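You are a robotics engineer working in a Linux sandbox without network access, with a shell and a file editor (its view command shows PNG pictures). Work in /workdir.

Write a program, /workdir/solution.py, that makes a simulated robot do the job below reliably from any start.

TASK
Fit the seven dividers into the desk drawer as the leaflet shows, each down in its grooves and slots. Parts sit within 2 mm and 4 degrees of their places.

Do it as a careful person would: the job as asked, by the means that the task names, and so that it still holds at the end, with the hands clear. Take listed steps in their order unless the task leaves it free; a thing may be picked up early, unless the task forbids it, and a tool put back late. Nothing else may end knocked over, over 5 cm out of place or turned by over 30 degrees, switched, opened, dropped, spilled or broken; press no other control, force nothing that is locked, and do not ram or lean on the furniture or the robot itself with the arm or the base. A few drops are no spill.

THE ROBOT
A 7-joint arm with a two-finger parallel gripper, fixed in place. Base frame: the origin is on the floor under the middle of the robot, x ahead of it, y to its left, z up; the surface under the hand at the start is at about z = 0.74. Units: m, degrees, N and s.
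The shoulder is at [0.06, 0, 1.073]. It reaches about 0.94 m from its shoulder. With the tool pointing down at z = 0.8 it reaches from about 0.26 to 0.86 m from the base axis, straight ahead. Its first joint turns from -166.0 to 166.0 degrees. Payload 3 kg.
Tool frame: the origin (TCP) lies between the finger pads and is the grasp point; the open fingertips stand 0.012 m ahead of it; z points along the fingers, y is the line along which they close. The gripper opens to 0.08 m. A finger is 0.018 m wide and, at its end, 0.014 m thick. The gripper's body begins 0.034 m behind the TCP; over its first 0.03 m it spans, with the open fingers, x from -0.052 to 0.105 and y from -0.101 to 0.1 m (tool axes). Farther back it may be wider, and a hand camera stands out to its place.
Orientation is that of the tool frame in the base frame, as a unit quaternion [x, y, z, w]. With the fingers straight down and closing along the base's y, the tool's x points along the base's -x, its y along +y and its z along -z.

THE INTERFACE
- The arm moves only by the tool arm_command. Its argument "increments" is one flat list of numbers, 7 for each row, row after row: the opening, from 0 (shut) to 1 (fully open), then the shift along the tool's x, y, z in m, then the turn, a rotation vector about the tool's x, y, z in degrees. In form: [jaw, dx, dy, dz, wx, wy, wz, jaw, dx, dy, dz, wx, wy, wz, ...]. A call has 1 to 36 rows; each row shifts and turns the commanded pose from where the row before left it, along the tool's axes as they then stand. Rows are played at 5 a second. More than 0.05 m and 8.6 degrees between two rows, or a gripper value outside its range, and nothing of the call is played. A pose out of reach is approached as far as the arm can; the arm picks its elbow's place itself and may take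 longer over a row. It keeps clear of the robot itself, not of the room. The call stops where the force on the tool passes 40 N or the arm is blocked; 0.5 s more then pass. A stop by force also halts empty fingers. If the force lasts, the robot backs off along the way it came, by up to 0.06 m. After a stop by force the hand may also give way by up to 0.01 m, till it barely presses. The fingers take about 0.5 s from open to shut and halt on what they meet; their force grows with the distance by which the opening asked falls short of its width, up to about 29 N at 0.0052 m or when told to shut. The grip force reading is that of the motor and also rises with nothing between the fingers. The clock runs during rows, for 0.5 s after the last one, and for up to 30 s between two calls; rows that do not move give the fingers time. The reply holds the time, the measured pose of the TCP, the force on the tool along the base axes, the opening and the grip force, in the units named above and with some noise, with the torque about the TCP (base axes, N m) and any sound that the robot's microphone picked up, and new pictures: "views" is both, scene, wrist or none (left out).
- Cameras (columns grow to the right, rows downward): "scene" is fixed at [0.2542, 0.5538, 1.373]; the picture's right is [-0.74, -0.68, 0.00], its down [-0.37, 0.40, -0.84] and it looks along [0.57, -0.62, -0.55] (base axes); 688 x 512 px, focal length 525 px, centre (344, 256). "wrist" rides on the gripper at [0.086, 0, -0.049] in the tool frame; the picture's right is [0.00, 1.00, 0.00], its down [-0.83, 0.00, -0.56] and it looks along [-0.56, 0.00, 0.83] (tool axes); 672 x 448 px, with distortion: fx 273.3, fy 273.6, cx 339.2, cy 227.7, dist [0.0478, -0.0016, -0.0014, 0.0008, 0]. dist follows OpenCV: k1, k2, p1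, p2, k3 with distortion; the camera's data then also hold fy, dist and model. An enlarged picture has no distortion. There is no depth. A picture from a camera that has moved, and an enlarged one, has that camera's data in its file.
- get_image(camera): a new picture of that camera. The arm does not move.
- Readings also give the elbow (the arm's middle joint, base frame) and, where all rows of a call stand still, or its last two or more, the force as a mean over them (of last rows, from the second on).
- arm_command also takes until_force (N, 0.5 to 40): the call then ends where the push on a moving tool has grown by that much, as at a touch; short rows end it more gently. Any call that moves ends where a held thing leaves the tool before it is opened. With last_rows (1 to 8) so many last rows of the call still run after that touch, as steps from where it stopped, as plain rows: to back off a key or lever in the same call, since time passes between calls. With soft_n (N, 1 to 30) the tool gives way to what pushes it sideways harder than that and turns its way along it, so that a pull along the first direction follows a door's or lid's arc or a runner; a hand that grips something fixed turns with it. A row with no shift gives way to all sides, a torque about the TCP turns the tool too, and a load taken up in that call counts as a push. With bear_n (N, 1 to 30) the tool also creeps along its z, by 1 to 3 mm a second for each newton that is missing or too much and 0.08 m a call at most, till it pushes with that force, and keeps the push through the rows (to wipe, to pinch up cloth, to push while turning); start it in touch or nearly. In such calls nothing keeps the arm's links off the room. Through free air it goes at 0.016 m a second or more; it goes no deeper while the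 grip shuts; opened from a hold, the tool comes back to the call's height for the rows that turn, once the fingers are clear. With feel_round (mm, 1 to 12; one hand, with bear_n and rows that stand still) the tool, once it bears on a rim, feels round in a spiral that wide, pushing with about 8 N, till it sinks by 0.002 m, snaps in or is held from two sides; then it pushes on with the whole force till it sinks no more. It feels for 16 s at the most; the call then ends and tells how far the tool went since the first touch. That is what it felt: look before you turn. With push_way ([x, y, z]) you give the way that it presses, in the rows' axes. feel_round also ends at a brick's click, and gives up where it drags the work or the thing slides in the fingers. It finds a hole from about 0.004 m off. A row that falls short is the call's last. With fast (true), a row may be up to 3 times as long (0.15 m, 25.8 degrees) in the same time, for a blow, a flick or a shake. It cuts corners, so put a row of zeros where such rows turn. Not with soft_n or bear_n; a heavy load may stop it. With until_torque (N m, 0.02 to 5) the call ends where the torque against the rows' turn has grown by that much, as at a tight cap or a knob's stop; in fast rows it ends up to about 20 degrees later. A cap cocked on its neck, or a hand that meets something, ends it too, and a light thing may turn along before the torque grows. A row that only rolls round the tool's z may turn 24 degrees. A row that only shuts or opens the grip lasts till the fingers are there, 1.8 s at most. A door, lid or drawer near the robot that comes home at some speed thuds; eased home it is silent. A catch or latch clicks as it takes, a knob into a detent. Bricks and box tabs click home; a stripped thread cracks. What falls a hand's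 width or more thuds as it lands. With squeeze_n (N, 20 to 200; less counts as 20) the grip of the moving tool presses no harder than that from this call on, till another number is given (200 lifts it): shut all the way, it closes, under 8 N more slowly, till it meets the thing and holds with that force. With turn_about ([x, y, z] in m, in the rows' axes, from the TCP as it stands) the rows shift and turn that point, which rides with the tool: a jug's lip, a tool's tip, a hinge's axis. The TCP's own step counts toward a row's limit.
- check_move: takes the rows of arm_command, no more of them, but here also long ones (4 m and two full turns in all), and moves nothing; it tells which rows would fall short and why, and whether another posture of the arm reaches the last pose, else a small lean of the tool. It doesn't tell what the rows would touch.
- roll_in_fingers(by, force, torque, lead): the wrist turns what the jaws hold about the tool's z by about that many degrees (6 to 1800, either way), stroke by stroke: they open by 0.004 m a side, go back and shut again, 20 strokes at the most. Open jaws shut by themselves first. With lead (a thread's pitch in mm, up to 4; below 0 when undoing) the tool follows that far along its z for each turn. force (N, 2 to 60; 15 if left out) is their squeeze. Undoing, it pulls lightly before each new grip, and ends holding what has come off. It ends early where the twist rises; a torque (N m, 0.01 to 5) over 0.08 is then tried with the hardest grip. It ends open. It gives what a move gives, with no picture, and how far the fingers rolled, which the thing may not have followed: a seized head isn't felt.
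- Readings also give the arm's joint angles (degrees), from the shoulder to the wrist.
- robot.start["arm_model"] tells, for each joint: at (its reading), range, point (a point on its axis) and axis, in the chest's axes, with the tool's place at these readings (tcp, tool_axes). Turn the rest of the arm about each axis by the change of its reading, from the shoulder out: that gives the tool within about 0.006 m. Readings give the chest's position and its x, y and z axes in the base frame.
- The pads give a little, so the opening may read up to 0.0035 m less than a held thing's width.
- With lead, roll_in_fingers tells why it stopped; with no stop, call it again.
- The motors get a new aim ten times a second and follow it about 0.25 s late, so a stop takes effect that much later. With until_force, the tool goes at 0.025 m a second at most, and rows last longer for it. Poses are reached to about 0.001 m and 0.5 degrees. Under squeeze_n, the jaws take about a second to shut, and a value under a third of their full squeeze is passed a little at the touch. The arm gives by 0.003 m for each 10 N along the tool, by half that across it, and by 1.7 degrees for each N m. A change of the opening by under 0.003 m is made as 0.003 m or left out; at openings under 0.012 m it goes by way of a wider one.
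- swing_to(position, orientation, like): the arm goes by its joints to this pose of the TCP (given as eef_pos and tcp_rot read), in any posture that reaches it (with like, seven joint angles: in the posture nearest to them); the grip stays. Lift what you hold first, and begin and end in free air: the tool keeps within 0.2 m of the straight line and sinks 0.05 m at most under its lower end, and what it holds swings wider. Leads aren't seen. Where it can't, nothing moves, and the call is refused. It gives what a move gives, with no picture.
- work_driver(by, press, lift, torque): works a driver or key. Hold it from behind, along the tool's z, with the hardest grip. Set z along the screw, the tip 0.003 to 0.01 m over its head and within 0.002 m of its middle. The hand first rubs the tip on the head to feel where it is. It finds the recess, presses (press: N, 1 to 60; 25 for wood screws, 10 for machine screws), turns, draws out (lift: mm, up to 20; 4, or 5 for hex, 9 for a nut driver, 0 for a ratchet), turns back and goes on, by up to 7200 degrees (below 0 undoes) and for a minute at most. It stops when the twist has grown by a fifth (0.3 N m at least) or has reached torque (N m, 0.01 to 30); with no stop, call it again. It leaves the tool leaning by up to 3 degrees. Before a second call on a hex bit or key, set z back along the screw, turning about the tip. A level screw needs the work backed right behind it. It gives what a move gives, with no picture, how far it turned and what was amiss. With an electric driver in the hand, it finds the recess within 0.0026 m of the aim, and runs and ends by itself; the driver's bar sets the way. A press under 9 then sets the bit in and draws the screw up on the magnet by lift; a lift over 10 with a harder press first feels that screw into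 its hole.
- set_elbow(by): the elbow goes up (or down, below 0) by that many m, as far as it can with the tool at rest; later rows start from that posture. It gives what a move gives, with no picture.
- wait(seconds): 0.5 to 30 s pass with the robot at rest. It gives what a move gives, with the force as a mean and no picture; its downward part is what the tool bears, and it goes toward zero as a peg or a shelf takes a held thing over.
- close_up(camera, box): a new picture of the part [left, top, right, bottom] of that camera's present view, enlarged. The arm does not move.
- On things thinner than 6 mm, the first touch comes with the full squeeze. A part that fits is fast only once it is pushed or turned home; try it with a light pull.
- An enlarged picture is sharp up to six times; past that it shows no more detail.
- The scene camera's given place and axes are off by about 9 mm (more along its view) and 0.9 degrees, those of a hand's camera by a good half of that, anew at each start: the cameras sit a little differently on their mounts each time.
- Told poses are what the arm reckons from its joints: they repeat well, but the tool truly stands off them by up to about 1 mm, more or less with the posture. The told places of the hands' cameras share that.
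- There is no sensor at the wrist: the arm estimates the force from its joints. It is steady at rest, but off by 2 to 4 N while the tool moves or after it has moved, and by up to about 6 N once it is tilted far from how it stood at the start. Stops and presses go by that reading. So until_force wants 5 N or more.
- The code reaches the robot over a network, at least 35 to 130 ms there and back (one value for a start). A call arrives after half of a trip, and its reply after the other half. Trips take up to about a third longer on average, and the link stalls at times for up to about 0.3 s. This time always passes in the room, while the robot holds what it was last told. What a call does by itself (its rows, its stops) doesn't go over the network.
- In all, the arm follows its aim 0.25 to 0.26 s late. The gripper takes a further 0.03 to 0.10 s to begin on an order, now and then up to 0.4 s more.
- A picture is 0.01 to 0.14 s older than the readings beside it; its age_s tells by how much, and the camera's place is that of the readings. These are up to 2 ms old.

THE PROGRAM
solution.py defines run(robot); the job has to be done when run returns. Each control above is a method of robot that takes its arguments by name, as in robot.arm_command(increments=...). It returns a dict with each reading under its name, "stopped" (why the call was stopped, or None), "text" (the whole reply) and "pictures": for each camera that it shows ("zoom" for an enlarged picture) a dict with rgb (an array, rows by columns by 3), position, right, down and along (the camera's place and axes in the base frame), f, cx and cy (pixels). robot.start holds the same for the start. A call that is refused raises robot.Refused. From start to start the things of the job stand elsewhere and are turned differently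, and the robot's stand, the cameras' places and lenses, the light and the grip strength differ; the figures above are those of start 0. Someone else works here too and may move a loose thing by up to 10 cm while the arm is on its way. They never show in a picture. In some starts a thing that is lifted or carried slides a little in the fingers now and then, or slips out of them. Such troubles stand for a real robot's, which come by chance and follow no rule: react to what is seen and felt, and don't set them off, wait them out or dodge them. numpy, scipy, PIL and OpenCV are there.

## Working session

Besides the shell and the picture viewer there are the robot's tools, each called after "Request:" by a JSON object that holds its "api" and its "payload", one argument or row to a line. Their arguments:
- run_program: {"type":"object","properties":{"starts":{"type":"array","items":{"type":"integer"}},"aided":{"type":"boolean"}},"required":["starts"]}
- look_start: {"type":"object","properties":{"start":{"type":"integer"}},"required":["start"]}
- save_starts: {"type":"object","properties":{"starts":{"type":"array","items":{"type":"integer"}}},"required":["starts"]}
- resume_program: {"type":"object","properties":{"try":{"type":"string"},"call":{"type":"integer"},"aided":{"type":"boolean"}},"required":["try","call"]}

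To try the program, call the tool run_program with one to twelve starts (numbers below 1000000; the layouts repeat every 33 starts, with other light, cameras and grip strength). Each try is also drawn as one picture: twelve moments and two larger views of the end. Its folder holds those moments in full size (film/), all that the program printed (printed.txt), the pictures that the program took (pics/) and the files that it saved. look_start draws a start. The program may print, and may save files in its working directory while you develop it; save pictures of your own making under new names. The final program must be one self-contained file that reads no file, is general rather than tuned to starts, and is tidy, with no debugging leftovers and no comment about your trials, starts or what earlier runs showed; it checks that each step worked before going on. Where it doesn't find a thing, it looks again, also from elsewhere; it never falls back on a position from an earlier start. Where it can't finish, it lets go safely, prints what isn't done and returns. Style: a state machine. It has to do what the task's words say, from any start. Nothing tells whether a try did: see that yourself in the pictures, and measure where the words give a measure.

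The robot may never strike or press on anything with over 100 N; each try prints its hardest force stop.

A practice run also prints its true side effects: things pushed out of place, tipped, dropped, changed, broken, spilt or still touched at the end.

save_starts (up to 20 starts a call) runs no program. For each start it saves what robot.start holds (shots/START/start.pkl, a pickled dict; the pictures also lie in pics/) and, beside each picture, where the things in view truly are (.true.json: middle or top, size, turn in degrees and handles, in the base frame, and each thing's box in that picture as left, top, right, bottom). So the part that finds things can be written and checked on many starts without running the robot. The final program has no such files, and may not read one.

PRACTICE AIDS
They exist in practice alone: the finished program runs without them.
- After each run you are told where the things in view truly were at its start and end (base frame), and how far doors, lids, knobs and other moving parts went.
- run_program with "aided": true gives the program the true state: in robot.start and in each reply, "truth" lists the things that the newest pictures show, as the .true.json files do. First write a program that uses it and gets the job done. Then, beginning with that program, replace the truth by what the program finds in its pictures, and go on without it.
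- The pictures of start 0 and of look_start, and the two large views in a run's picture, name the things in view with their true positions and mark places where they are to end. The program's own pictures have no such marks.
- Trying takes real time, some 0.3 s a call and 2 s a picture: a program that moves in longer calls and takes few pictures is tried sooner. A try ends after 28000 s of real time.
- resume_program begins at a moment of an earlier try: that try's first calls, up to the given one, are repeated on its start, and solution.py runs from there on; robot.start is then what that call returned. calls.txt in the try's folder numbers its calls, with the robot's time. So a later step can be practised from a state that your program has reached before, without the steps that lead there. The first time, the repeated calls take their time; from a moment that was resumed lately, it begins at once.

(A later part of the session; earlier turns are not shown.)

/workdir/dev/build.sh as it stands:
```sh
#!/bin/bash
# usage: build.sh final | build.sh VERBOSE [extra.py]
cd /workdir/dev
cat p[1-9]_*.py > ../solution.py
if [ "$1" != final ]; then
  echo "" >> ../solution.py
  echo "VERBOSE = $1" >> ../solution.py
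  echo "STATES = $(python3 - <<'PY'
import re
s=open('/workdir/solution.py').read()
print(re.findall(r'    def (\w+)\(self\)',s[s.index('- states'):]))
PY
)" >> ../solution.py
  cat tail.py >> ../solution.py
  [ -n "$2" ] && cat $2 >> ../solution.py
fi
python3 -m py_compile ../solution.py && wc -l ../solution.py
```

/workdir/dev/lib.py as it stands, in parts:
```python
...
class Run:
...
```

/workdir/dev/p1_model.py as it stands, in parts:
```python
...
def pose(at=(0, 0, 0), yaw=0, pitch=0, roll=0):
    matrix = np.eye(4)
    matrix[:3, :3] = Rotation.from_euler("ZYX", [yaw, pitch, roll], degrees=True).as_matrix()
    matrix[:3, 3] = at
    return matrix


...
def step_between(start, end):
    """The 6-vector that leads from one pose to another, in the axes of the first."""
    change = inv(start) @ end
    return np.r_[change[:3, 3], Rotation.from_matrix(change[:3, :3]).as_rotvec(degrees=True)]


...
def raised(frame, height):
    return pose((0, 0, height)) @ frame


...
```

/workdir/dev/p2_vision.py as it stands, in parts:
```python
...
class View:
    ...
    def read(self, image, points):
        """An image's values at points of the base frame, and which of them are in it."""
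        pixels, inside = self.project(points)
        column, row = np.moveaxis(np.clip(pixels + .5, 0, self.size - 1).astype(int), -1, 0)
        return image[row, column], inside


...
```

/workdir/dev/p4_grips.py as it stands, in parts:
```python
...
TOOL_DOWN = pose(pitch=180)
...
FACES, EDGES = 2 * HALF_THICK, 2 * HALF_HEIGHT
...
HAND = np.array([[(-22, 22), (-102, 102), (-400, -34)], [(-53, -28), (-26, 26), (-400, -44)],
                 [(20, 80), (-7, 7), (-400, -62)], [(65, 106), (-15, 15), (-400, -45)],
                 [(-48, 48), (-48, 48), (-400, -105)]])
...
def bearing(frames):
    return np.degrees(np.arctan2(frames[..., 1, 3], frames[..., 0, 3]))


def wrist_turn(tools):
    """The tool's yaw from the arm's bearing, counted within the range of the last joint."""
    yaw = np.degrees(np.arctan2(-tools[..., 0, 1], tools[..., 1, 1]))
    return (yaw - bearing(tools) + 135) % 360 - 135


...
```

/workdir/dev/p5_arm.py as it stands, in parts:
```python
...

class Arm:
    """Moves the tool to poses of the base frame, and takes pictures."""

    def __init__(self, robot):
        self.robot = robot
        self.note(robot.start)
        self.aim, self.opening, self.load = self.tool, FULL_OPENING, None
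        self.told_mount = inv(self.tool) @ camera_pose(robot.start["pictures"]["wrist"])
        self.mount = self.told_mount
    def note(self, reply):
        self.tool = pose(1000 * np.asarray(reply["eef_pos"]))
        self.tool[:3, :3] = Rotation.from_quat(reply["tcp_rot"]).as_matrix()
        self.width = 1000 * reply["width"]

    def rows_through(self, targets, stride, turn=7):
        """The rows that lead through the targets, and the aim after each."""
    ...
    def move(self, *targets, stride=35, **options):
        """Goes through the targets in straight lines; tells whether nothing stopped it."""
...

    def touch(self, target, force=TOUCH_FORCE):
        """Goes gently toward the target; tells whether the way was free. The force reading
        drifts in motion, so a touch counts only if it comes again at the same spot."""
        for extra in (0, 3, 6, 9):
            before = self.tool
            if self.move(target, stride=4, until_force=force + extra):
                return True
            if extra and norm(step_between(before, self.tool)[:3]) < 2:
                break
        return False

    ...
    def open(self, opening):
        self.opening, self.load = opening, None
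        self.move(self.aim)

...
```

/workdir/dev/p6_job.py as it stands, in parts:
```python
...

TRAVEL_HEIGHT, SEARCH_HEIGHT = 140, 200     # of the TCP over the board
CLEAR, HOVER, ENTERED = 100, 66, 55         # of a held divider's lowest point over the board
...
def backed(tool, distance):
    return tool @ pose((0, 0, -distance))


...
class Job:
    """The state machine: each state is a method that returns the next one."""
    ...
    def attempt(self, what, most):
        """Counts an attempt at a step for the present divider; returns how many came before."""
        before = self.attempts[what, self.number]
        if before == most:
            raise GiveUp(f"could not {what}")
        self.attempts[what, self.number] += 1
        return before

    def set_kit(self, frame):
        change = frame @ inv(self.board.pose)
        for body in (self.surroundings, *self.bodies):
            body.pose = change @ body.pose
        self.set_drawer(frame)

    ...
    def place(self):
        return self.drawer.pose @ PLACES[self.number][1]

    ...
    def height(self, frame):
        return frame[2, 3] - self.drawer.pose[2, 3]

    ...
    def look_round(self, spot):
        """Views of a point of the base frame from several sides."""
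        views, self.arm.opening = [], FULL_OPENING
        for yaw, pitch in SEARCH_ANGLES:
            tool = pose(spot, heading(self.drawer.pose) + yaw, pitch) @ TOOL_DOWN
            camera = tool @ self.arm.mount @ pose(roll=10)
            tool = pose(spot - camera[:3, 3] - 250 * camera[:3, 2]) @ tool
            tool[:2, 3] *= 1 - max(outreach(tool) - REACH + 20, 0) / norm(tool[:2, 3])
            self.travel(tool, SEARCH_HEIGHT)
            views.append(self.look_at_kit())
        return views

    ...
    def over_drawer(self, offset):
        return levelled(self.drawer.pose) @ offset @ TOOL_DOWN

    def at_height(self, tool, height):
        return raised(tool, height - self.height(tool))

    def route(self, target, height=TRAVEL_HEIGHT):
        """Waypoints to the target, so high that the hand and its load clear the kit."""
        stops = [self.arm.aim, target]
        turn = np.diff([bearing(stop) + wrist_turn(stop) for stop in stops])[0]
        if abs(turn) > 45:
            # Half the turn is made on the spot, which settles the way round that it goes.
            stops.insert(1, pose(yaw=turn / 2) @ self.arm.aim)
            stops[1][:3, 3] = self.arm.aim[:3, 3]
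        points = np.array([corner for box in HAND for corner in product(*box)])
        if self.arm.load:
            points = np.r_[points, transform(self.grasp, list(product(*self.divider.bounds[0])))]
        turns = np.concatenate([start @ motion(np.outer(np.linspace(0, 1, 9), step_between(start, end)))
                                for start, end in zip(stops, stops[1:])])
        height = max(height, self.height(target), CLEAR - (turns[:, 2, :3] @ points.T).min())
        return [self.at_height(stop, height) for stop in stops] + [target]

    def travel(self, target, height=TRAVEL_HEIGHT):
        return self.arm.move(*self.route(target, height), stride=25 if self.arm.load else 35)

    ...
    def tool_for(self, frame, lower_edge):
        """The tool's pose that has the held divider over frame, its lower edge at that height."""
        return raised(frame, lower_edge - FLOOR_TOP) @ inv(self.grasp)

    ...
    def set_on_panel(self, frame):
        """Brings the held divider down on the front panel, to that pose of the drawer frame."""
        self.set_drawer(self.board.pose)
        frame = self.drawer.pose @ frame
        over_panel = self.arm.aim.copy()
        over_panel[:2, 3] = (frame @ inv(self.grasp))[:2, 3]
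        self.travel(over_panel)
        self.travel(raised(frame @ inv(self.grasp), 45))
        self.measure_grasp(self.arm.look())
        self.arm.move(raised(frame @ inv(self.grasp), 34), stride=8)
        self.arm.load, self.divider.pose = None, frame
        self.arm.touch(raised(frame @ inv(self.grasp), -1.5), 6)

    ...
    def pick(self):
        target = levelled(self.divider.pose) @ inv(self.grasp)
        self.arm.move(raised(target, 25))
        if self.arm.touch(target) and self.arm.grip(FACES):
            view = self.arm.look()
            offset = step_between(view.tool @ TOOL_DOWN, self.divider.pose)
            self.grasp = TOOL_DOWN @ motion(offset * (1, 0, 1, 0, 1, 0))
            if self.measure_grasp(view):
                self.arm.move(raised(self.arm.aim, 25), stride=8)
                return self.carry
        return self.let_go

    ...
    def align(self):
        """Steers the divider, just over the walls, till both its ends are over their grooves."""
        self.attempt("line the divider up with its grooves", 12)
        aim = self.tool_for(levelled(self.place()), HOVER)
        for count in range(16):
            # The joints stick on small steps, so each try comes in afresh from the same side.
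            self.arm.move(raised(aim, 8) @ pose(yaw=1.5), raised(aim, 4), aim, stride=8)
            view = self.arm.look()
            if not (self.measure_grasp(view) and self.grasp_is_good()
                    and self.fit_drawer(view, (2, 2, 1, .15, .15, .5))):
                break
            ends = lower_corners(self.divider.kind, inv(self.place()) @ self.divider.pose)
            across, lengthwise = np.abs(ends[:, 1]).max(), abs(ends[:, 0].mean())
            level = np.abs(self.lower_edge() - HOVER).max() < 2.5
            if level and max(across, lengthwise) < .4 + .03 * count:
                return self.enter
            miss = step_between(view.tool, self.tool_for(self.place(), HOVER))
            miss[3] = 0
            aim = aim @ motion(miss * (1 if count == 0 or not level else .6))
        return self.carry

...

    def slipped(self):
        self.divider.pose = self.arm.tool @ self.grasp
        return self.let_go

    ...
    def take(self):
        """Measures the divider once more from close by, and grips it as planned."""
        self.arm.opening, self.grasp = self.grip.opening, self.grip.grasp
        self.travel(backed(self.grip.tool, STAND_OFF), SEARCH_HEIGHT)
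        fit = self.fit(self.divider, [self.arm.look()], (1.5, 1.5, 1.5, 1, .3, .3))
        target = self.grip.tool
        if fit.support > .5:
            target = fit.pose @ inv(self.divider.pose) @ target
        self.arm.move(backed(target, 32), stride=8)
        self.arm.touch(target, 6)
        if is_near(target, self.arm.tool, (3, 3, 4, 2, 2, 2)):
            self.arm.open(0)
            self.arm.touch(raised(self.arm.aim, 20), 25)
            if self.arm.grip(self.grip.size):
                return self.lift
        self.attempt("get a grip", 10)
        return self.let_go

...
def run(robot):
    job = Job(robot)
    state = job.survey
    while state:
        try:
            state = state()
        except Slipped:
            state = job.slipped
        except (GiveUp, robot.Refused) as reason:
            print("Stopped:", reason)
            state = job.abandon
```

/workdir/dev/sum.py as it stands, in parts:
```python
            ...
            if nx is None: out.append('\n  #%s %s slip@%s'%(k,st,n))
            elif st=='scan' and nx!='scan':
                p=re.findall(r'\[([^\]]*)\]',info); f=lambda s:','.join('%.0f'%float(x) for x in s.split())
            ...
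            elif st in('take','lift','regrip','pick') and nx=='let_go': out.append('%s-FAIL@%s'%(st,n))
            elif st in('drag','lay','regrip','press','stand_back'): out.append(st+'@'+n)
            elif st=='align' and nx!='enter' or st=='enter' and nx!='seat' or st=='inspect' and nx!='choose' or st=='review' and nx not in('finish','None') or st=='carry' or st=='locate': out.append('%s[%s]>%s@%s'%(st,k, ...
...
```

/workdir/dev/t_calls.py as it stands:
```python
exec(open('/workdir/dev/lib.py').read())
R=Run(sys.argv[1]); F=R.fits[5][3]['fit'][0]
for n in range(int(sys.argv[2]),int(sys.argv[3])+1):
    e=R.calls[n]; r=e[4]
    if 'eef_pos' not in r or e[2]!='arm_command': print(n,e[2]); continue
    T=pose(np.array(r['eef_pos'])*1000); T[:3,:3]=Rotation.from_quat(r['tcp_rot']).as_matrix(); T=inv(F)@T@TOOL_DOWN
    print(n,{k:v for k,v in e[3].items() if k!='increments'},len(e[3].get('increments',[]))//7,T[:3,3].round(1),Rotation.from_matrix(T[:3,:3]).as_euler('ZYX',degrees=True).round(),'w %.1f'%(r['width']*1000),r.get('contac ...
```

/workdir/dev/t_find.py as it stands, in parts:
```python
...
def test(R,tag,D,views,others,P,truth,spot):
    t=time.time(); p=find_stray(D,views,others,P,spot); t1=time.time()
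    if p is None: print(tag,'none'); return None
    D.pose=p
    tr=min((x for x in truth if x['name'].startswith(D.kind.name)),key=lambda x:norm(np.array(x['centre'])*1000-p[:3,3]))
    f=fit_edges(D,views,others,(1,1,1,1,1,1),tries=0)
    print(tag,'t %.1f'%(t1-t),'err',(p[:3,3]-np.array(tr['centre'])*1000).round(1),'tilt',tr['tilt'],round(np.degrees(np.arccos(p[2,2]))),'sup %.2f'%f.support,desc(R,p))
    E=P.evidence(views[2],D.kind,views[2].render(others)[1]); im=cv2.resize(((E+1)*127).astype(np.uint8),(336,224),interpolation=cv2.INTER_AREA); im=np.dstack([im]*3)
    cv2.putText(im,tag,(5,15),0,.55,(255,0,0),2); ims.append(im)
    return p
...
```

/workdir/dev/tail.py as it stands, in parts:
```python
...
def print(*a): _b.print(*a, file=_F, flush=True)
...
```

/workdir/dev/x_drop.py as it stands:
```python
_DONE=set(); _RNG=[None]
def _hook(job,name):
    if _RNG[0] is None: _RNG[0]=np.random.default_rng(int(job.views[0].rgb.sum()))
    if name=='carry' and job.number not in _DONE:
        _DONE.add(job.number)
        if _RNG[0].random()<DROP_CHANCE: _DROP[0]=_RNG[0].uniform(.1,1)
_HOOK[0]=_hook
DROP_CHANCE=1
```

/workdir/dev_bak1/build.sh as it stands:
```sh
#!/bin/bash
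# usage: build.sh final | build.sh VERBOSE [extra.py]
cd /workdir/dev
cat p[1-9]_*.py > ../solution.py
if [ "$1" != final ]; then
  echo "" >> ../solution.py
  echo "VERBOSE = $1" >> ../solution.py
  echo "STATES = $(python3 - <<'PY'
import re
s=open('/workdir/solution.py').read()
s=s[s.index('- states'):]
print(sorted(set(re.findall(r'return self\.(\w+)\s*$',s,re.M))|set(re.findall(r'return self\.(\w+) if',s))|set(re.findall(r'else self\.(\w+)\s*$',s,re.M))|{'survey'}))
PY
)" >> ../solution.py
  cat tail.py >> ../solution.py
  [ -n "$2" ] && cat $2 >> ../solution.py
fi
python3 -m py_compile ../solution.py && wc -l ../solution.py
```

```bash
cd /workdir/dev; sed -i 's/p=find_stray(D,views,others,P,spot);/p=(find_stray(D,views,others,P,spot) or [None])[0];/' t_find.py; sed -i 's/_DROP\[0\]=_RNG\[0\].uniform(.1,1)/_DROP[0]=_RNG[0].uniform(.25,.85)/' x_drop.py; ./build.sh 0 x_drop.py
```

```text
1496 ../solution.py
```

Request:
{"api": "run_program", "payload": {
  "starts": [19,20,21,22,23,24],
  "aided": true
}}

```text
start 19: the program ran to its end; ended at 1036 s after 610 calls; force stops 3, the hardest at 64 N; side effects: none; picture: runs/019_start19/film.png
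truly, at the start (base frame, m): long divider middle [0.665, 0.215, 0.78], turned 0.0 degrees; long divider middle [0.665, 0.26, 0.78], turned 0.0 degrees; cross divider middle [0.665, 0.305, 0.78], turned 0.0 degrees; cross divider middle [0.665, 0.35, 0.78], turned 0.0 degrees; short divider middle [0.665, -0.245, 0.78], turned 0.0 degrees; short divider middle [0.665, -0.295, 0.78], turned 0.0 degrees; short divider middle [0.665, -0.345, 0.78], turned 0.0 degrees; grooved desk drawer middle [0.658, -0.01, 0.792], turned -90.0 degrees; divider kit board middle [0.665, -0.01, 0.756], turned -90.0 degrees
truly, at the end (base frame, m): long divider middle [0.709, -0.009, 0.786], turned 90.0 degrees; long divider middle [0.639, -0.01, 0.786], turned -90.0 degrees; cross divider middle [0.674, -0.06, 0.786], turned 0.0 degrees; cross divider middle [0.674, 0.04, 0.786], turned 0.0 degrees; short divider middle [0.643, 0.091, 0.786], turned 0.0 degrees; short divider middle [0.644, -0.01, 0.786], turned 0.0 degrees; short divider middle [0.643, -0.11, 0.786], turned 0.0 degrees; grooved desk drawer middle [0.656, -0.01, 0.792], turned -90.0 degrees; divider kit board middle [0.665, -0.01, 0.756], turned -90.0 degrees; divider leaflet middle [0.972, 0.041, 0.873], turned -92.0 degrees
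truly, parts that move: first panel cam turns from 0 (shut) to 170 (open) degrees: -0 at the start, -0 to -0 on the way, -0 at the end; island right top drawer slides from 0 (shut) to 351 (open) mm: 0 at the start, 0 to 0 on the way, 0 at the end

start 20: the program ran to its end; ended at 987 s after 742 calls; force stops 4, the hardest at 40 N; side effects: none; picture: runs/019_start20/film.png
truly, at the start (base frame, m): long divider middle [0.665, 0.165, 0.78], turned 0.0 degrees; long divider middle [0.665, 0.21, 0.78], turned 0.0 degrees; cross divider middle [0.665, 0.255, 0.78], turned 0.0 degrees; cross divider middle [0.665, 0.3, 0.78], turned 0.0 degrees; short divider middle [0.665, -0.295, 0.78], turned 0.0 degrees; short divider middle [0.665, -0.345, 0.78], turned 0.0 degrees; short divider middle [0.665, -0.395, 0.78], turned 0.0 degrees; grooved desk drawer middle [0.658, -0.06, 0.792], turned -90.0 degrees
truly, at the end (base frame, m): long divider middle [0.708, -0.061, 0.786], turned -90.0 degrees; long divider middle [0.638, -0.06, 0.786], turned -90.0 degrees; cross divider middle [0.673, -0.111, 0.786], turned -180.0 degrees; cross divider middle [0.673, -0.01, 0.786], turned 0.0 degrees; short divider middle [0.566, -0.058, 0.827], turned 79.0 degrees; short divider middle [0.665, -0.345, 0.78], turned 0.0 degrees; short divider middle [0.665, -0.395, 0.78], turned 0.0 degrees; grooved desk drawer middle [0.656, -0.061, 0.792], turned -90.0 degrees; divider kit board middle [0.665, -0.06, 0.756], turned -90.0 degrees
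truly, parts that move: first panel cam turns from 0 (shut) to 170 (open) degrees: -0 at the start, -0 to -0 on the way, -0 at the end
Stopped: could not get at the divider | Not in place: 5 (short), 6 (short), 7 (short)

start 21: the program ran to its end; ended at 949 s after 521 calls; force stops 0; side effects: none; picture: runs/019_start21/film.png
truly, at the start (base frame, m): long divider middle [0.665, 0.165, 0.78], turned 0.0 degrees; long divider middle [0.665, 0.21, 0.78], turned 0.0 degrees; cross divider middle [0.665, 0.255, 0.78], turned 0.0 degrees; cross divider middle [0.665, 0.3, 0.78], turned 0.0 degrees; short divider middle [0.665, -0.295, 0.78], turned 0.0 degrees; short divider middle [0.665, -0.345, 0.78], turned 0.0 degrees; short divider middle [0.665, -0.395, 0.78], turned 0.0 degrees; grooved desk drawer middle [0.658, -0.06, 0.792], turned -90.0 degrees; divider kit board middle [0.665, -0.06, 0.756], turned -90.0 degrees
truly, at the end (base frame, m): long divider middle [0.709, -0.061, 0.786], turned 90.0 degrees; long divider middle [0.639, -0.061, 0.786], turned 90.0 degrees; cross divider middle [0.674, -0.012, 0.786], turned 0.0 degrees; cross divider middle [0.674, -0.111, 0.786], turned 180.0 degrees; short divider middle [0.643, 0.039, 0.786], turned 0.0 degrees; short divider middle [0.643, -0.061, 0.786], turned 0.0 degrees; short divider middle [0.644, -0.162, 0.786], turned 0.0 degrees; grooved desk drawer middle [0.656, -0.062, 0.792], turned -90.0 degrees; divider kit board middle [0.665, -0.06, 0.756], turned -90.0 degrees; divider leaflet middle [0.986, -0.006, 0.873], turned -95.0 degrees
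truly, parts that move: first panel cam turns from 0 (shut) to 170 (open) degrees: -0 at the start, -0 to -0 on the way, -0 at the end

start 22: the program ran to its end; ended at 756 s after 415 calls; force stops 0; side effects: none; picture: runs/019_start22/film.png
truly, at the start (base frame, m): long divider middle [0.318, 0.693, 0.78], turned 45.0 degrees; long divider middle [0.287, 0.725, 0.78], turned 45.0 degrees; cross divider middle [0.255, 0.757, 0.78], turned 45.0 degrees; cross divider middle [0.223, 0.788, 0.78], turned 45.0 degrees; short divider middle [0.644, 0.368, 0.78], turned 45.0 degrees; short divider middle [0.679, 0.332, 0.78], turned 45.0 degrees; short divider middle [0.714, 0.297, 0.78], turned 45.0 degrees
truly, at the end (base frame, m): long divider middle [0.509, 0.564, 0.786], turned -45.0 degrees; long divider middle [0.459, 0.515, 0.786], turned 135.0 degrees; cross divider middle [0.449, 0.575, 0.786], turned -135.0 degrees; cross divider middle [0.519, 0.504, 0.786], turned -135.0 degrees; short divider middle [0.392, 0.589, 0.786], turned 45.0 degrees; short divider middle [0.462, 0.518, 0.786], turned 45.0 degrees; short divider middle [0.532, 0.447, 0.786], turned 45.0 degrees; grooved desk drawer middle [0.472, 0.527, 0.792], turned -45.0 degrees; divider kit board middle [0.478, 0.534, 0.756], turned -45.0 degrees; divider leaflet middle [0.682, 0.792, 0.873], turned -32.0 degrees
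truly, parts that move: first panel cam turns from 0 (shut) to 170 (open) degrees: -0 at the start, -0 to -0 on the way, -0 at the end; island right top drawer slides from 0 (shut) to 351 (open) mm: 0 at the start, 0 to 0 on the way, 0 at the end

start 23: the program ran to its end; ended at 870 s after 486 calls; force stops 0; side effects: none; picture: runs/019_start23/film.png
truly, at the start (base frame, m): long divider middle [0.715, 0.165, 0.78], turned 0.0 degrees; long divider middle [0.715, 0.21, 0.78], turned 0.0 degrees; cross divider middle [0.715, 0.255, 0.78], turned 0.0 degrees; cross divider middle [0.715, 0.3, 0.78], turned 0.0 degrees; short divider middle [0.715, -0.295, 0.78], turned 0.0 degrees; short divider middle [0.715, -0.345, 0.78], turned 0.0 degrees; short divider middle [0.715, -0.395, 0.78], turned 0.0 degrees; grooved desk drawer middle [0.708, -0.06, 0.792], turned -90.0 degrees
truly, at the end (base frame, m): long divider middle [0.761, -0.061, 0.786], turned -90.0 degrees; long divider middle [0.691, -0.06, 0.786], turned 90.0 degrees; cross divider middle [0.726, -0.01, 0.786], turned 0.0 degrees; cross divider middle [0.726, -0.11, 0.786], turned 0.0 degrees; short divider middle [0.695, 0.04, 0.786], turned 0.0 degrees; short divider middle [0.695, -0.06, 0.786], turned 0.0 degrees; short divider middle [0.695, -0.16, 0.786], turned 0.0 degrees; grooved desk drawer middle [0.709, -0.06, 0.792], turned -90.0 degrees; divider kit board middle [0.715, -0.06, 0.756], turned -90.0 degrees; divider leaflet middle [1.014, -0.098, 0.873], turned -89.0 degrees
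truly, parts that move: first panel cam turns from 0 (shut) to 170 (open) degrees: -0 at the start, -0 to -0 on the way, -0 at the end; second panel cam turns from 0 (shut) to 170 (open) degrees: -0 at the start, -0 to -0 on the way, -0 at the end

start 24: the program ran to its end; ended at 859 s after 493 calls; force stops 0; side effects: none; picture: runs/019_start24/film.png
truly, at the start (base frame, m): long divider middle [0.665, 0.315, 0.78], turned 0.0 degrees; long divider middle [0.665, 0.36, 0.78], turned 0.0 degrees; cross divider middle [0.665, 0.405, 0.78], turned 0.0 degrees; cross divider middle [0.665, 0.45, 0.78], turned 0.0 degrees; short divider middle [0.665, -0.145, 0.78], turned 0.0 degrees; short divider middle [0.665, -0.195, 0.78], turned 0.0 degrees; short divider middle [0.665, -0.245, 0.78], turned 0.0 degrees; grooved desk drawer middle [0.658, 0.09, 0.792], turned -90.0 degrees; divider kit board middle [0.665, 0.09, 0.756], turned -90.0 degrees
truly, at the end (base frame, m): long divider middle [0.709, 0.09, 0.786], turned 90.0 degrees; long divider middle [0.639, 0.09, 0.786], turned 90.0 degrees; cross divider middle [0.674, 0.14, 0.786], turned 180.0 degrees; cross divider middle [0.674, 0.039, 0.786], turned 0.0 degrees; short divider middle [0.644, 0.19, 0.786], turned 0.0 degrees; short divider middle [0.643, 0.09, 0.786], turned 0.0 degrees; short divider middle [0.644, -0.01, 0.786], turned 0.0 degrees; grooved desk drawer middle [0.657, 0.09, 0.792], turned -90.0 degrees; divider kit board middle [0.665, 0.09, 0.756], turned -90.0 degrees; divider leaflet middle [0.959, 0.071, 0.873], turned -91.0 degrees; trolley kit board middle [0.67, 0.11, 0.56], turned -90.0 degrees
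truly, parts that move: first panel cam turns from 0 (shut) to 170 (open) degrees: -0 at the start, -0 to -0 on the way, -0 at the end; island right top drawer slides from 0 (shut) to 351 (open) mm: 0 at the start, 0 to 0 on the way, 0 at the end
```

```bash
cd /workdir/dev; python3 sum.py 019
```

```text
019_start19 
  #0 carry slip@20 (-21,232,64|53,4,-85) E0 lay@42 (-128,-33,76|90,0,-90) F35 
  #1 carry slip@96 (3,114,54|64,-17,94) E0 lay@118 (-131,34,76|90,-0,-90) F35 regrip@147 
  #2 carry slip@179 (4,207,11|178,5,90) twin (5,207,11|178,5,90) drag@218 (2,259,11|167,5,90) E0 lay@244 (-128,36,76|-90,0,90) F35 
  #3 carry slip@272 (-75,20,68|-124,-6,80) F35 regrip@312 
  #4 carry slip@348 (-27,22,58|0,0,-90) E0 lay@370 (-127,-32,76|90,0,-90)!err -0,3,-0 F35 FORCE@414 FORCE@416 align[4]>carry@400 carry[4]>regrip@418 regrip@420 
  #5 carry slip@454 (-26,-126,61|1,0,-98) E0 lay@476 (-128,-32,76|89,-0,-91) F35 FORCE@521 align[5]>carry@505 carry[5]>regrip@523 regrip@525 
  #6 carry slip@564 (-18,-232,43|-0,-0,-0) F0
019_start20 
  #0 carry slip@20 (-13,202,13|0,0,-63) F45 regrip@43 
  #1 carry slip@87 (-0,75,47|-109,14,-87) E0 lay@109 (-124,39,76|87,-0,-90) F35 regrip@138 
  #2 carry slip@171 (-7,204,6|-180,-0,-80) twin (-7,204,6|-0,0,81) drag@212 (-6,252,2|-19,-0,91) E0 lay@237 (-128,35,76|-90,0,91) F35 
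  #3 carry slip@265 (-73,15,69|-134,-6,84) F25 regrip@304 
  #4 carry slip@340 (-16,-59,58|-0,-0,-90) E0 lay@362 (-129,-34,76|90,0,-91) F35 FORCE@408 FORCE@410 FORCE@412 FORCE@414 align[4]>carry@392 carry[4]>regrip@416 regrip-FAIL@418 (-107,3,72|79,5,-68) 
  Stopped: could not get at the divider
019_start21 
  #0 carry slip@20 (-22,205,65|-124,-4,84) E0 lay@42 (-127,36,76|-90,0,91) F35 regrip@71 
  #1 carry slip@110 (-31,36,63|82,-12,2) F0 
  #1 lift slip@129 (-31,35,63|-99,12,-2) F0 
  #2 carry slip@175 (-8,261,25|0,0,-0) F0 regrip@197 
  #3 carry slip@230 (-4,42,64|1,0,90) E0 lay@252 (-129,35,76|-90,0,91) F35 enter[3]>align@286 
  #4 carry slip@312 (-17,-79,58|-0,-0,-90) E6 lay@334 (-125,-33,76|90,0,-91)!err 1,3,-0 F35 
  #5 carry slip@387 (-11,-96,58|-9,0,-90)!err 0,3,-0 E0 lay@409 (-126,-32,76|90,0,-91) F35 
  #6 carry slip@462 (-23,-191,26|0,-0,0) F8 regrip@484
019_start22 
  #0 carry slip@20 (8,216,60|-129,-4,-87) E0 lay@42 (-127,36,76|90,-0,-90) F35 
  #1 carry slip@97 (3,247,20|22,0,43) F45 
  #2 carry slip@141 (-5,127,63|-3,3,97) E0 lay@163 (-128,35,76|-90,0,90) F35 
  #3 carry slip@215 (5,106,60|-178,2,-90) E0 lay@237 (-127,35,76|90,-0,-90) F35 
  #4 carry slip@285 (-12,-198,25|0,0,0) F8 
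  #5 carry slip@329 (-14,-200,25|0,0,0) F8 
  #6 carry slip@371 (-5,-335,26|0,0,-0) F0
019_start23 
  #0 carry slip@20 (43,101,50|64,-15,97) E0 lay@42 (-127,36,76|-90,0,91) F35 
  #1 carry slip@96 (3,243,20|20,0,43) F15 regrip@119 
  #2 carry slip@160 (-8,257,25|-180,-0,0) F0 
  #3 carry slip@208 (-8,204,25|-180,-0,0) F0 
  #4 carry slip@254 (-4,-109,58|-12,0,-90) E0 lay@276 (-127,-35,76|90,0,-90) F35 
  #5 carry slip@327 (-18,-88,58|1,0,-90) E6 lay@349 (-128,-35,76|90,0,-91) F35 
  #6 carry slip@399 (-24,-117,58|2,0,-90) drag@410 (-23,-87,58|-8,-0,-90) E6 lay@435 (-126,-35,76|90,0,-91) F35
019_start24 
  #0 carry slip@20 (3,218,24|-167,-0,-23) F15 regrip@42 
  #1 carry slip@77 (-10,275,26|-166,-0,0) F0 
  #2 carry slip@127 (-7,85,60|-180,-2,-90) E0 lay@149 (-129,35,76|90,-0,-91) F35 
  #3 carry slip@202 (1,0,65|-180,12,0) F0 
  #4 carry slip@249 (-20,-90,58|-1,0,90) E6 lay@271 (-127,35,76|-90,0,91) F35 regrip@305 
  #5 carry slip@337 (-13,-103,58|-8,0,-90) E0 lay@359 (-128,-35,76|90,0,-91) F35 regrip@387 
  #6 carry slip@425 (-23,-186,25|0,-0,0) drag@436 (-92,-186,24|0,-0,0) F0 regrip@461
```

```bash
cd /workdir/dev; python3 t_calls.py 019_start20 386 424 | grep -v get_image; python3 - <<'E'
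exec(open('/workdir/dev/lib.py').read())
R=Run('019_start20')
for e in R.fits:
    if 384<e[1]<420 and e[2]!='drawer':
        f=e[3]['fit']; print(e[1],e[2],e[3]['spread'][:3],step_between(np.eye(4),inv(f[0])@e[3]['tool']@TOOL_DOWN).round(1),round(f[1],2),round(f[2]))
E
```

```text
386 {} 3 [-141.5  -68.7   98.7] [ 90.   0. -56.] w 3.9 [0.0, 0.8, -0.3] 
387 {'until_force': 20} 10 [-141.5  -68.5  127.9] [ 90.   0. -56.] w 3.9 [0.6, 0.3, -0.8] 
388 {} 5 [-142.   -68.9  160.8] [ 90.   0. -56.] w 3.9 [-0.6, -0.3, -0.6] 
390 {} 23 [-104.8   17.2  159.7] [ 22.  -7. -28.] w 3.9 [-0.8, 0.0, 1.2] 
392 {} 18 [-104.5   19.7  157.2] [ 22.  -7. -28.] w 3.9 [-0.8, -0.6, 1.8] 
394 {} 31 [-104.1   20.8  155.2] [ 21.  -7. -27.] w 3.9 [-0.5, -0.2, 2.7] 
396 {} 36 [-103.3   22.9  153. ] [ 21.  -7. -27.] w 3.9 [-0.9, -0.6, 1.7] 
398 {} 36 [-101.9   24.1  150.9] [ 20.  -8. -27.] w 3.9 [-1.0, -0.6, 1.1] 
400 {} 36 [-101.2   26.   148.2] [ 20.  -8. -27.] w 3.9 [-0.2, -0.6, 0.8] 
402 {} 36 [-99.6  26.5 145.6] [ 19.  -8. -26.] w 3.9 [0.2, -0.9, 2.0] 
404 {} 36 [-98.6  26.6 142.8] [ 19.  -8. -27.] w 3.9 [0.2, -0.4, 1.4] 
406 {} 36 [-97.7  27.3 139.4] [ 18.  -8. -27.] w 3.9 [0.2, -0.3, 0.7] 
408 {} 36 [-57.5  43.8  85.9] [ 34. -13. -30.] w 3.9 [0.8, -0.9, 0.5] stopped in row 11: the force on the tool passed it
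410 {} 36 [-51.3  48.3  83.3] [ 36. -13. -29.] w 3.9 [0.0, 0.2, 7.8] stopped in row 4: the force on the tool passed its
412 {} 36 [-47.6  46.8  83.6] [ 37. -13. -29.] w 3.9 [0.4, -1.7, 2.7] stopped in row 3: the force on the tool passed its
414 {} 36 [-36.1  49.5  72.1] [ 38. -15. -29.] w 3.9 [-1.3, 0.9, 0.4] stopped in row 5: the force on the tool passed its
416 {} 13 [-48.9  67.7 134.7] [ 24. -14. -18.] w 3.9 [-0.5, -0.5, 1.4] 
418 {} 10 [-126.3  -33.3  135.2] [ 23. -13. -18.] w 3.9 [0.7, 1.2, 1.7] 
419 {} 16 [-127.1  -32.1  148.4] [ 62. -12. -17.] w 3.9 [0.9, 0.2, -0.2] 
421 {} 7 [-128.6  -31.9  146.8] [ 63. -12. -17.] w 3.9 [1.1, -0.3, 0.6] 
422 {'until_force': 6} 13 [-132.   -25.8  126.9] [ 69.  -9. -17.] w 3.9 [0.3, -0.8, 1.1] 
423 {'until_force': 9} 9 [-132.6  -25.4  125. ] [ 69.  -9. -17.] w 3.9 [0.6, -0.8, 2.4] 
424 {'until_force': 12} 9 [-133.6  -25.1  123.3] [ 70.  -9. -17.] w 3.9 [0.2, -0.7, 2.7] 
389 div4 (0.3, 0.3, 0.3) [-35.7   0.3  13.1  -0.   -1.1   0.1] 0.86 423
389 div4 (4, 0.3, 12) [-35.1   0.2  12.   -0.   -0.4   0. ] 0.91 441
391 div4 (0.3, 0.3, 0.3) [-35.6   0.3  12.9  -0.   -1.   -0. ] 0.87 426
391 div4 (4, 0.3, 12) [-35.4   0.3  12.6  -0.   -0.7  -0. ] 0.88 430
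393 div4 (0.3, 0.3, 0.3) [-35.5   0.3  12.8  -0.   -0.9  -0. ] 0.86 419
393 div4 (4, 0.3, 12) [-35.3   0.3  12.5  -0.   -0.7  -0. ] 0.86 418
395 div4 (0.3, 0.3, 0.3) [-35.4   0.3  12.6  -0.   -0.8   0. ] 0.88 430
395 div4 (4, 0.3, 12) [-35.3   0.3  12.4  -0.   -0.7   0. ] 0.88 429
397 div4 (0.3, 0.3, 0.3) [-35.4   0.3  12.6  -0.   -0.7  -0. ] 0.87 427
397 div4 (4, 0.3, 12) [-35.3   0.3  12.4  -0.   -0.6  -0. ] 0.87 424
399 div4 (0.3, 0.3, 0.3) [-35.4   0.3  12.5   0.   -0.7  -0. ] 0.88 430
399 div4 (4, 0.3, 12) [-35.4   0.3  12.5   0.   -0.6  -0. ] 0.88 431
401 div4 (0.3, 0.3, 0.3) [-35.4   0.3  12.5   0.   -0.7  -0. ] 0.88 431
401 div4 (4, 0.3, 12) [-35.4   0.3  12.5   0.   -0.7  -0. ] 0.88 431
403 div4 (0.3, 0.3, 0.3) [-35.4   0.3  12.5   0.   -0.7  -0. ] 0.87 427
403 div4 (4, 0.3, 12) [-35.4   0.3  12.5   0.   -0.7  -0. ] 0.87 427
405 div4 (0.3, 0.3, 0.3) [-35.4   0.3  12.5   0.   -0.7  -0. ] 0.89 438
405 div4 (4, 0.3, 12) [-35.3   0.3  12.4   0.   -0.6  -0. ] 0.89 435
407 div4 (0.3, 0.3, 0.3) [-35.4   0.3  12.5   0.   -0.7  -0. ] 0.9 436
407 div4 (4, 0.3, 12) [-35.4   0.3  12.5   0.   -0.7  -0. ] 0.9 436
409 div4 (0.3, 0.3, 0.3) [-35.4   0.3  12.4  -0.   -0.5   0.1] 0.85 414
409 div4 (4, 0.3, 12) [-35.    0.2  11.9  -0.   -0.2   0. ] 0.86 417
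411 div4 (0.3, 0.3, 0.3) [-35.2   0.3  12.   -0.   -1.9   0. ] 0.82 421
411 div4 (4, 0.3, 12) [-34.7   0.2  11.3  -0.   -1.5  -0. ] 0.83 424
413 div4 (0.3, 0.3, 0.3) [-35.3   0.2  11.5  -0.   -4.3  -0. ] 0.83 422
413 div4 (4, 0.3, 12) [-34.8   0.2  10.8  -0.   -3.8  -0. ] 0.83 423
415 div4 (0.3, 0.3, 0.3) [-35.2   0.3  11.3  -0.1  -7.2   0.1] 0.4 204
415 div4 (4, 0.3, 12) [-31.    0.2  32.   -0.   -0.   -0.5] 0.3 157
417 div4 (0.3, 0.3, 0.3) [-35.    0.3  11.4  -0.  -10.9  -0. ] 0.47 243
417 div4 (4, 0.3, 12) [-26.8   0.2  28.8  -0.   -1.1   0. ] 0.3 157
```

```bash
cd /workdir/dev; python3 - <<'E'
exec(open('/workdir/dev/lib.py').read())
R=Run('019_start20')
for n in (380,388,390,392): print(n,[l[:420] for l in R.calls[n][4]['text'].split('\n') if l.startswith(('joint a','out of','stopped','elbow'))])
import pickle
print(pickle.load(open('/workdir/shots/20/start.pkl','rb'))['arm_model'])
R=Run('019_start19')
for n in (398,399,400,504,505): print(n,[l[:420] for l in R.calls[n][4]['text'].split('\n') if l.startswith(('joint a','out of','stopped'))])
E
grep -h "out of reach" ../runs/019*/trace.txt | sed 's/.*(row [0-9]*: //; s/short by.*//' | sort | uniq -c
```

```text
380 []
388 ['joint angles: [80.6, 73.0, -84.8, 156.4, 148.0, 67.9, -187.0]', 'elbow: [0.1911, 0.2868, 1.1579]']
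390 ['joint angles: [37.9, 29.5, -35.3, 110.0, 163.1, -32.7, -179.4]', 'elbow: [0.2579, 0.0939, 1.315]', 'out of reach, approached as far as the arm can: row 14 (row 14: joint 5, 6 at its end (1 is at the shoulder); short by 0.008 m and 3.0 degrees)']
392 ['joint angles: [37.6, 29.6, -34.9, 109.9, 163.6, -32.6, -179.2]', 'elbow: [0.259, 0.094, 1.3138]', 'out of reach, approached as far as the arm can: row 1 (row 1: joint 5, 6 at its end (1 is at the shoulder); short by 0.005 m and 2.0 degrees)']
{'at': [25.54, -33.84, 0.98, 158.39, 0.69, 55.43, 25.98], 'range': [[-164.0, 164.0], [-99.0, 99.0], [-164.0, 164.0], [6.0, 174.0], [-164.0, 164.0], [-33.0, 179.0], [-209.0, 119.0]], 'point': [[0.06, 0.0, 0.0], [0.06, 0.0, 0.0], [-0.0988, -0.0759, 0.2625], [-0.0375, -0.0451, 0.3084], [0.2884, 0.1148, 0.1585], [0.2884, 0.1148, 0.1585], [0.3675, 0.1534, 0.0515]], 'axis': [[0.0, 0.0, 1.0], [-0.4312, 0.9023, 0.0], [-0.5024, -0.2401, 0.8306], [-0.4439, 0.896, -0.0095], [0.7403, 0.3607, -0.5673], [-0.4378, 0.8991, 0.0005], [-0.0001, 0.0004, -1.0]], 'slides': [False, False, False, False, False, False, False], 'tcp': [0.3675, 0.1534, -0.0485], 'tool_axes': [[-1.0, 0.0003, 0.0001], [0.0003, 1.0, 0.0004], [-0.0001, 0.0004, -1.0]]}
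398 ['joint angles: [47.0, 31.0, -38.8, 110.5, 163.1, -33.0, -174.4]', 'out of reach, approached as far as the arm can: row 13 (row 13: joint 5, 6 at its end (1 is at the shoulder); short by 0.006 m and 2.0 degrees)']
399 []
400 ['joint angles: [46.5, 31.2, -38.2, 110.3, 163.7, -32.9, -174.2]', 'out of reach, approached as far as the arm can: row 1 (row 1: joint 5, 6 at its end (1 is at the shoulder); short by 0.004 m and 2.0 degrees)']
504 []
505 ['joint angles: [36.7, 29.7, -34.2, 109.5, 164.8, -32.6, -179.9]', 'out of reach, approached as far as the arm can: row 1 (row 1: joint 5, 6 at its end (1 is at the shoulder); short by 0.005 m and 2.0 degrees)']
      1 joint 1 at its end (1 is at the shoulder); 
     32 joint 5, 6 at its end (1 is at the shoulder); 
     15 joint 6, 7 at its end (1 is at the shoulder); 
```

```bash
cd /workdir/dev; python3 - <<'E'
s=open('p5_arm.py').read()
s=s.replace('''class Arm:''','''class Blocked(Exception):
    """The tool has not arrived where it was sent."""


class Arm:''')
s=s.replace('''    def touch(self''','''    def go(self, *targets, stride=35):
        if not self.move(*targets, stride=stride):
            raise Blocked

    def swing(self, target):
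        """Goes by the joints to a pose high in the air, into the arm's plain posture."""
        posture = [float(bearing(target)), 0, 0, 120, 0, 60, -float(wrist_turn(target))]
        self.note(self.robot.swing_to(
            position=(target[:3, 3] / 1000).tolist(), like=posture,
            orientation=Rotation.from_matrix(target[:3, :3]).as_quat().tolist()))
        self.aim = self.tool

    def touch(self''')
open('p5_arm.py','w').write(s)

s=open('p6_job.py').read()
s=s.replace("TRAVEL_HEIGHT, SEARCH_HEIGHT = 140, 200     # of the TCP over the board","TRAVEL_HEIGHT, SEARCH_HEIGHT, SWING_HEIGHT = 140, 200, 330      # of the TCP over the board")
a=s.index("        stops = [self.arm.aim, target]\n"); b=s.index("        points = np.array([corner for box in HAND")
s=s[:a]+'''        stops = [self.arm.aim, target]
        first, last = [bearing(stop) + wrist_turn(stop) for stop in stops]
        if max(abs(last - first), norm(step_between(*stops)[3:])) > 30:
            # The tool turns while it points down, which keeps the wrist from flipping over.
            turns = zip((self.arm.aim, self.arm.aim, target), (first, (first + last) / 2, last))
            stops[1:1] = [pose(stop[:3, 3], yaw) @ TOOL_DOWN for stop, yaw in turns]
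'''+s[b:]
s=s.replace("        return self.arm.move(*self.route(target, height), stride=25 if self.arm.load else 35)","        self.arm.go(*self.route(target, height), stride=25 if self.arm.load else 35)")
s=s.replace("            self.travel(tool, SEARCH_HEIGHT)\n            views.append","            self.arm.move(*self.route(tool, SEARCH_HEIGHT))\n            views.append")
s=s.replace("self.arm.move(raised(frame @ inv(self.grasp), 34), stride=8)","self.arm.go(raised(frame @ inv(self.grasp), 34), stride=8)")
s=s.replace("self.arm.move(raised(target, 25))","self.arm.go(raised(target, 25))")
s=s.replace("self.arm.move(raised(aim, 8) @","self.arm.go(raised(aim, 8) @")
s=s.replace("self.arm.move(backed(target, 32), stride=8)","self.arm.go(backed(target, 32), stride=8)")
s=s.replace('''    def slipped(self):''','''    def unwind(self):
        """After a move that fell short: rises, and brings the arm back into its plain posture."""
        self.attempt("move the arm as planned", 5)
        self.arm.move(self.at_height(self.arm.aim, SWING_HEIGHT), stride=15)
        if self.height(self.arm.tool) < SEARCH_HEIGHT + 50:
            self.arm.go(self.at_height(pose(-.15 * self.arm.aim[:3, 3]) @ self.arm.aim, SWING_HEIGHT))
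        self.arm.swing(self.over_drawer(pose((-150, 0, SWING_HEIGHT))))
        return self.lift if self.arm.load else self.search if self.divider else self.stand_back

    def slipped(self):''')
s=s.replace('''        except (GiveUp, robot.Refused)''','''        except Blocked:
            state = job.unwind
        except (GiveUp, robot.Refused)''')
open('p6_job.py','w').write(s)
s=open('tail.py').read()
s=s.replace('''        except Slipped:
''','''        except Blocked:
            print('%s[%s] %d-%d > BLOCKED' % (name, self.number, n0 + 1, _N[0])); raise
        except Slipped:
''')
open('tail.py','w').write(s)
s=open('sum.py').read()
s=s.replace("            elif st=='scan' and nx!='scan':","            elif nx=='BLOCKED': out.append('%s-BLOCKED@%s'%(st,n))\n            elif st=='scan' and nx!='scan':").replace("'press','stand_back'","'press','stand_back','unwind'")
open('sum.py','w').write(s)
E
./build.sh 0 x_drop.py; cat ../runs/019_start20/calls.txt | sed -n '386,391p' | cut -c1-150
```

```text
1525 ../solution.py
386 682.8 s arm_command
387 685.4 s arm_command
388 686.9 s arm_command
389 687.0 s get_image
390 690.5 s arm_command
391 690.6 s get_image
```

```bash
cd /workdir/dev; cat > x_unw.py <<'E'
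def _run(robot):
    robot.start['pictures'].update(robot.get_image(camera='scene')['pictures'])
    job=Job(robot); job.set_kit(pose((673,-60,755))); job.arm.opening=0; job.arm.load=FACES
    job.unwind()
    r=robot.wait(seconds=.5); print(r['text'][:600]); print('All seven')
    for e in _LOG:
        if e[2]=='swing_to': print(e[4]['text'][-400:])
E
./build.sh 1 x_unw.py
```

```text
1524 ../solution.py
```

Request:
{"api": "resume_program", "payload": {
  "try": "019_start20",
  "call": 391,
  "aided": true
}}

```text
start 20: the program crashed; ended at 692 s after 3 calls; force stops 0; side effects: div short1 is still touched; picture: runs/020_start20/film.png
truly, at the start (base frame, m): long divider middle [0.665, 0.165, 0.78], turned 0.0 degrees; long divider middle [0.665, 0.21, 0.78], turned 0.0 degrees; cross divider middle [0.665, 0.255, 0.78], turned 0.0 degrees; cross divider middle [0.665, 0.3, 0.78], turned 0.0 degrees; short divider middle [0.665, -0.295, 0.78], turned 0.0 degrees; short divider middle [0.665, -0.345, 0.78], turned 0.0 degrees; short divider middle [0.665, -0.395, 0.78], turned 0.0 degrees; grooved desk drawer middle [0.658, -0.06, 0.792], turned -90.0 degrees
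truly, at the end (base frame, m): long divider middle [0.708, -0.061, 0.786], turned -90.0 degrees; long divider middle [0.638, -0.061, 0.786], turned -90.0 degrees; cross divider middle [0.673, -0.112, 0.786], turned 180.0 degrees; cross divider middle [0.673, -0.011, 0.786], turned 0.0 degrees; short divider middle [0.595, -0.037, 0.936], turned 23.0 degrees; short divider middle [0.665, -0.345, 0.78], turned 0.0 degrees; short divider middle [0.665, -0.395, 0.78], turned 0.0 degrees; grooved desk drawer middle [0.656, -0.061, 0.792], turned -90.0 degrees; divider kit board middle [0.665, -0.06, 0.756], turned -90.0 degrees; divider leaflet middle [0.971, -0.088, 0.873], turned -84.0 degrees
truly, parts that move: island right top drawer slides from 0 (shut) to 351 (open) mm: 0 at the start, 0 to 0 on the way, 0 at the end
Traceback (most recent call last):
Traceback (most recent call last):
  File "solution.py", line 1511, in run
    _r=_Robot(robot); _run(_r)
                      ~~~~^^^^
  File "solution.py", line 1521, in _run
    job.unwind()
    ~~~~~~~~~~^^
  File "solution.py", line 1477, in g
    try: nxt = f(self)
               ~^^^^^^
  File "solution.py", line 1241, in unwind
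    self.arm.go(self.at_height(pose(-.15 * self.arm.aim[:3, 3]) @ self.arm.aim, SWING_HEIGHT))
    ~~~~~~~~~~~^^^^^^^^^^^^^^^^^^^^^^^^^^^^^^^^^^^^^^^^^^^^^^^^^^^^^^^^^^^^^^^^^^^^^^^^^^^^^^^
  File "solution.py", line 829, in go
    raise Blocked
<run_path>.Blocked
```

```bash
cd /workdir; cat runs/020*/trace.txt | cut -c1-300
```

```text
   ! 2 t: 691.5 | contact_force: [-0.9, 0.4, 0.6] | width: 0.0039 | out of reach, approached as far as the arm can: row 1 (row 1: joint 5, 6 at its end (1 is at the shoulder); short by 0.009 m and 0.0 degrees)
   ! 3 t: 692.4 | contact_force: [0.8, 0.7, 1.0] | width: 0.0039 | out of reach, approached as far as the arm can: row 1 (row 1: joint 5, 6 at its end (1 is at the shoulder); short by 0.011 m and 1.0 degrees)
unwind[None] 2-3 > BLOCKED
Traceback (most recent call last):
  File "solution.py", line 1511, in run
    _r=_Robot(robot); _run(_r)
                      ~~~~^^^^
  File "solution.py", line 1521, in _run
    job.unwind()
    ~~~~~~~~~~^^
  File "solution.py", line 1477, in g
    try: nxt = f(self)
               ~^^^^^^
  File "solution.py", line 1241, in unwind
    self.arm.go(self.at_height(pose(-.15 * self.arm.aim[:3, 3]) @ self.arm.aim, SWING_HEIGHT))
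    ~~~~~~~~~~~^^^^^^^^^^^^^^^^^^^^^^^^^^^^^^^^^^^^^^^^^^^^^^^^^^^^^^^^^^^^^^^^^^^^^^^^^^^^^^^
  File "solution.py", line 829, in go
    raise Blocked
<run_path>.Blocked
```

```bash
cd /workdir/dev; python3 - <<'E'
s=open('p5_arm.py').read()
s=s.replace('''    def go(self, *targets, stride=35):
        if not self.move(*targets, stride=stride):
            raise Blocked
''','''    def go(self, *targets, stride=35):
        """A move that has to arrive; if it does not, the tool goes back the way that it came."""
        way = [self.aim, *self.rows_through(targets, stride)[1]]
        if not self.move(*targets, stride=stride):
            reached = np.argmin([norm(step_between(self.tool, aim)) for aim in way])
            self.move(*way[max(reached - 1, 0)::-1])
            raise Blocked
''')
open('p5_arm.py','w').write(s)
s=open('p6_job.py').read()
a=s.index("        if self.height(self.arm.tool) < SEARCH_HEIGHT + 50:"); b=s.index("        self.arm.swing(")
s=s[:a]+s[b:]
open('p6_job.py','w').write(s)
E
cat > x_unw.py <<'E'
def _run(robot):
    robot.start['pictures'].update(robot.get_image(camera='scene')['pictures'])
    job=Job(robot); job.set_kit(pose((673,-60,755))); job.arm.opening=0; job.arm.load=FACES
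    job.number=4; job.divider=job.dividers[4]; job.grasp=inv(pose((-35,0,14))@TOOL_DOWN)
    def j(): print([l for l in robot.wait(seconds=.5)['text'].split('\n') if l.startswith(('joint a','eef'))])
    j(); T=job.arm.aim; target=job.tool_for(job.place(),90)
    job.travel(target); j(); job.travel(T); j()
    half=pose(yaw=-45)@T; half[:3,3]=T[:3,3]
    try: job.arm.go(half,raised(target,30),stride=25)
    except Blocked: print('blocked'); j()
    job.unwind(); j(); print('All seven')
E
./build.sh 1 x_unw.py
```

```text
1530 ../solution.py
```

Request:
{"api": "resume_program", "payload": {
  "try": "019_start20",
  "call": 389,
  "aided": true
}}

```text
start 20: the program crashed; ended at 712 s after 9 calls; force stops 0; side effects: div short1 is still touched; picture: runs/021_start20/film.png
truly, at the start (base frame, m): long divider middle [0.665, 0.165, 0.78], turned 0.0 degrees; long divider middle [0.665, 0.21, 0.78], turned 0.0 degrees; cross divider middle [0.665, 0.255, 0.78], turned 0.0 degrees; cross divider middle [0.665, 0.3, 0.78], turned 0.0 degrees; short divider middle [0.665, -0.295, 0.78], turned 0.0 degrees; short divider middle [0.665, -0.345, 0.78], turned 0.0 degrees; short divider middle [0.665, -0.395, 0.78], turned 0.0 degrees; grooved desk drawer middle [0.658, -0.06, 0.792], turned -90.0 degrees
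truly, at the end (base frame, m): long divider middle [0.708, -0.061, 0.786], turned -90.0 degrees; long divider middle [0.638, -0.061, 0.786], turned -90.0 degrees; cross divider middle [0.673, -0.112, 0.786], turned 180.0 degrees; cross divider middle [0.673, -0.011, 0.786], turned 0.0 degrees; short divider middle [0.643, 0.04, 1.071], turned 0.0 degrees; short divider middle [0.665, -0.345, 0.78], turned 0.0 degrees; short divider middle [0.665, -0.395, 0.78], turned 0.0 degrees; grooved desk drawer middle [0.656, -0.061, 0.792], turned -90.0 degrees; divider kit board middle [0.665, -0.06, 0.756], turned -90.0 degrees
truly, parts that move: island right top drawer slides from 0 (shut) to 351 (open) mm: 0 at the start, 0 to 0 on the way, 0 at the end
Traceback (most recent call last):
Traceback (most recent call last):
  File "solution.py", line 1513, in run
    _r=_Robot(robot); _run(_r)
                      ~~~~^^^^
  File "solution.py", line 1530, in _run
    job.unwind(); j(); print('All seven')
    ~~~~~~~~~~^^
  File "solution.py", line 1479, in g
    try: nxt = f(self)
               ~^^^^^^
  File "solution.py", line 1244, in unwind
    self.arm.swing(self.over_drawer(pose((-150, 0, SWING_HEIGHT))))
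    ~~~~~~~~~~~~~~^^^^^^^^^^^^^^^^^^^^^^^^^^^^^^^^^^^^^^^^^^^^^^^^^
  File "solution.py", line 838, in swing
    self.note(self.robot.swing_to(
              ~~~~~~~~~~~~~~~~~~~^
  File "solution.py", line 1437, in g
    rep = f(**kw)
Refused: it found no way there; nothing moved
```

```bash
cd /workdir; cat runs/021*/trace.txt | cut -c1-300
```

```text
['eef_pos: [0.5338, -0.1323, 0.9217]', 'joint angles: [80.6, 73.0, -84.8, 156.4, 148.0, 67.9, -187.0]']
['eef_pos: [0.6077, 0.0402, 0.8836]', 'joint angles: [78.9, 80.2, -88.2, 121.1, 82.7, 83.5, -41.7]']
['eef_pos: [0.5341, -0.1321, 0.9218]', 'joint angles: [80.0, 66.4, -85.6, 155.6, 146.1, 63.8, -191.5]']
Traceback (most recent call last):
  File "solution.py", line 1513, in run
    _r=_Robot(robot); _run(_r)
                      ~~~~^^^^
  File "solution.py", line 1530, in _run
    job.unwind(); j(); print('All seven')
    ~~~~~~~~~~^^
  File "solution.py", line 1479, in g
    try: nxt = f(self)
               ~^^^^^^
  File "solution.py", line 1244, in unwind
    self.arm.swing(self.over_drawer(pose((-150, 0, SWING_HEIGHT))))
    ~~~~~~~~~~~~~~^^^^^^^^^^^^^^^^^^^^^^^^^^^^^^^^^^^^^^^^^^^^^^^^^
  File "solution.py", line 838, in swing
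    self.note(self.robot.swing_to(
              ~~~~~~~~~~~~~~~~~~~^
  File "solution.py", line 1437, in g
    rep = f(**kw)
Refused: it found no way there; nothing moved
```

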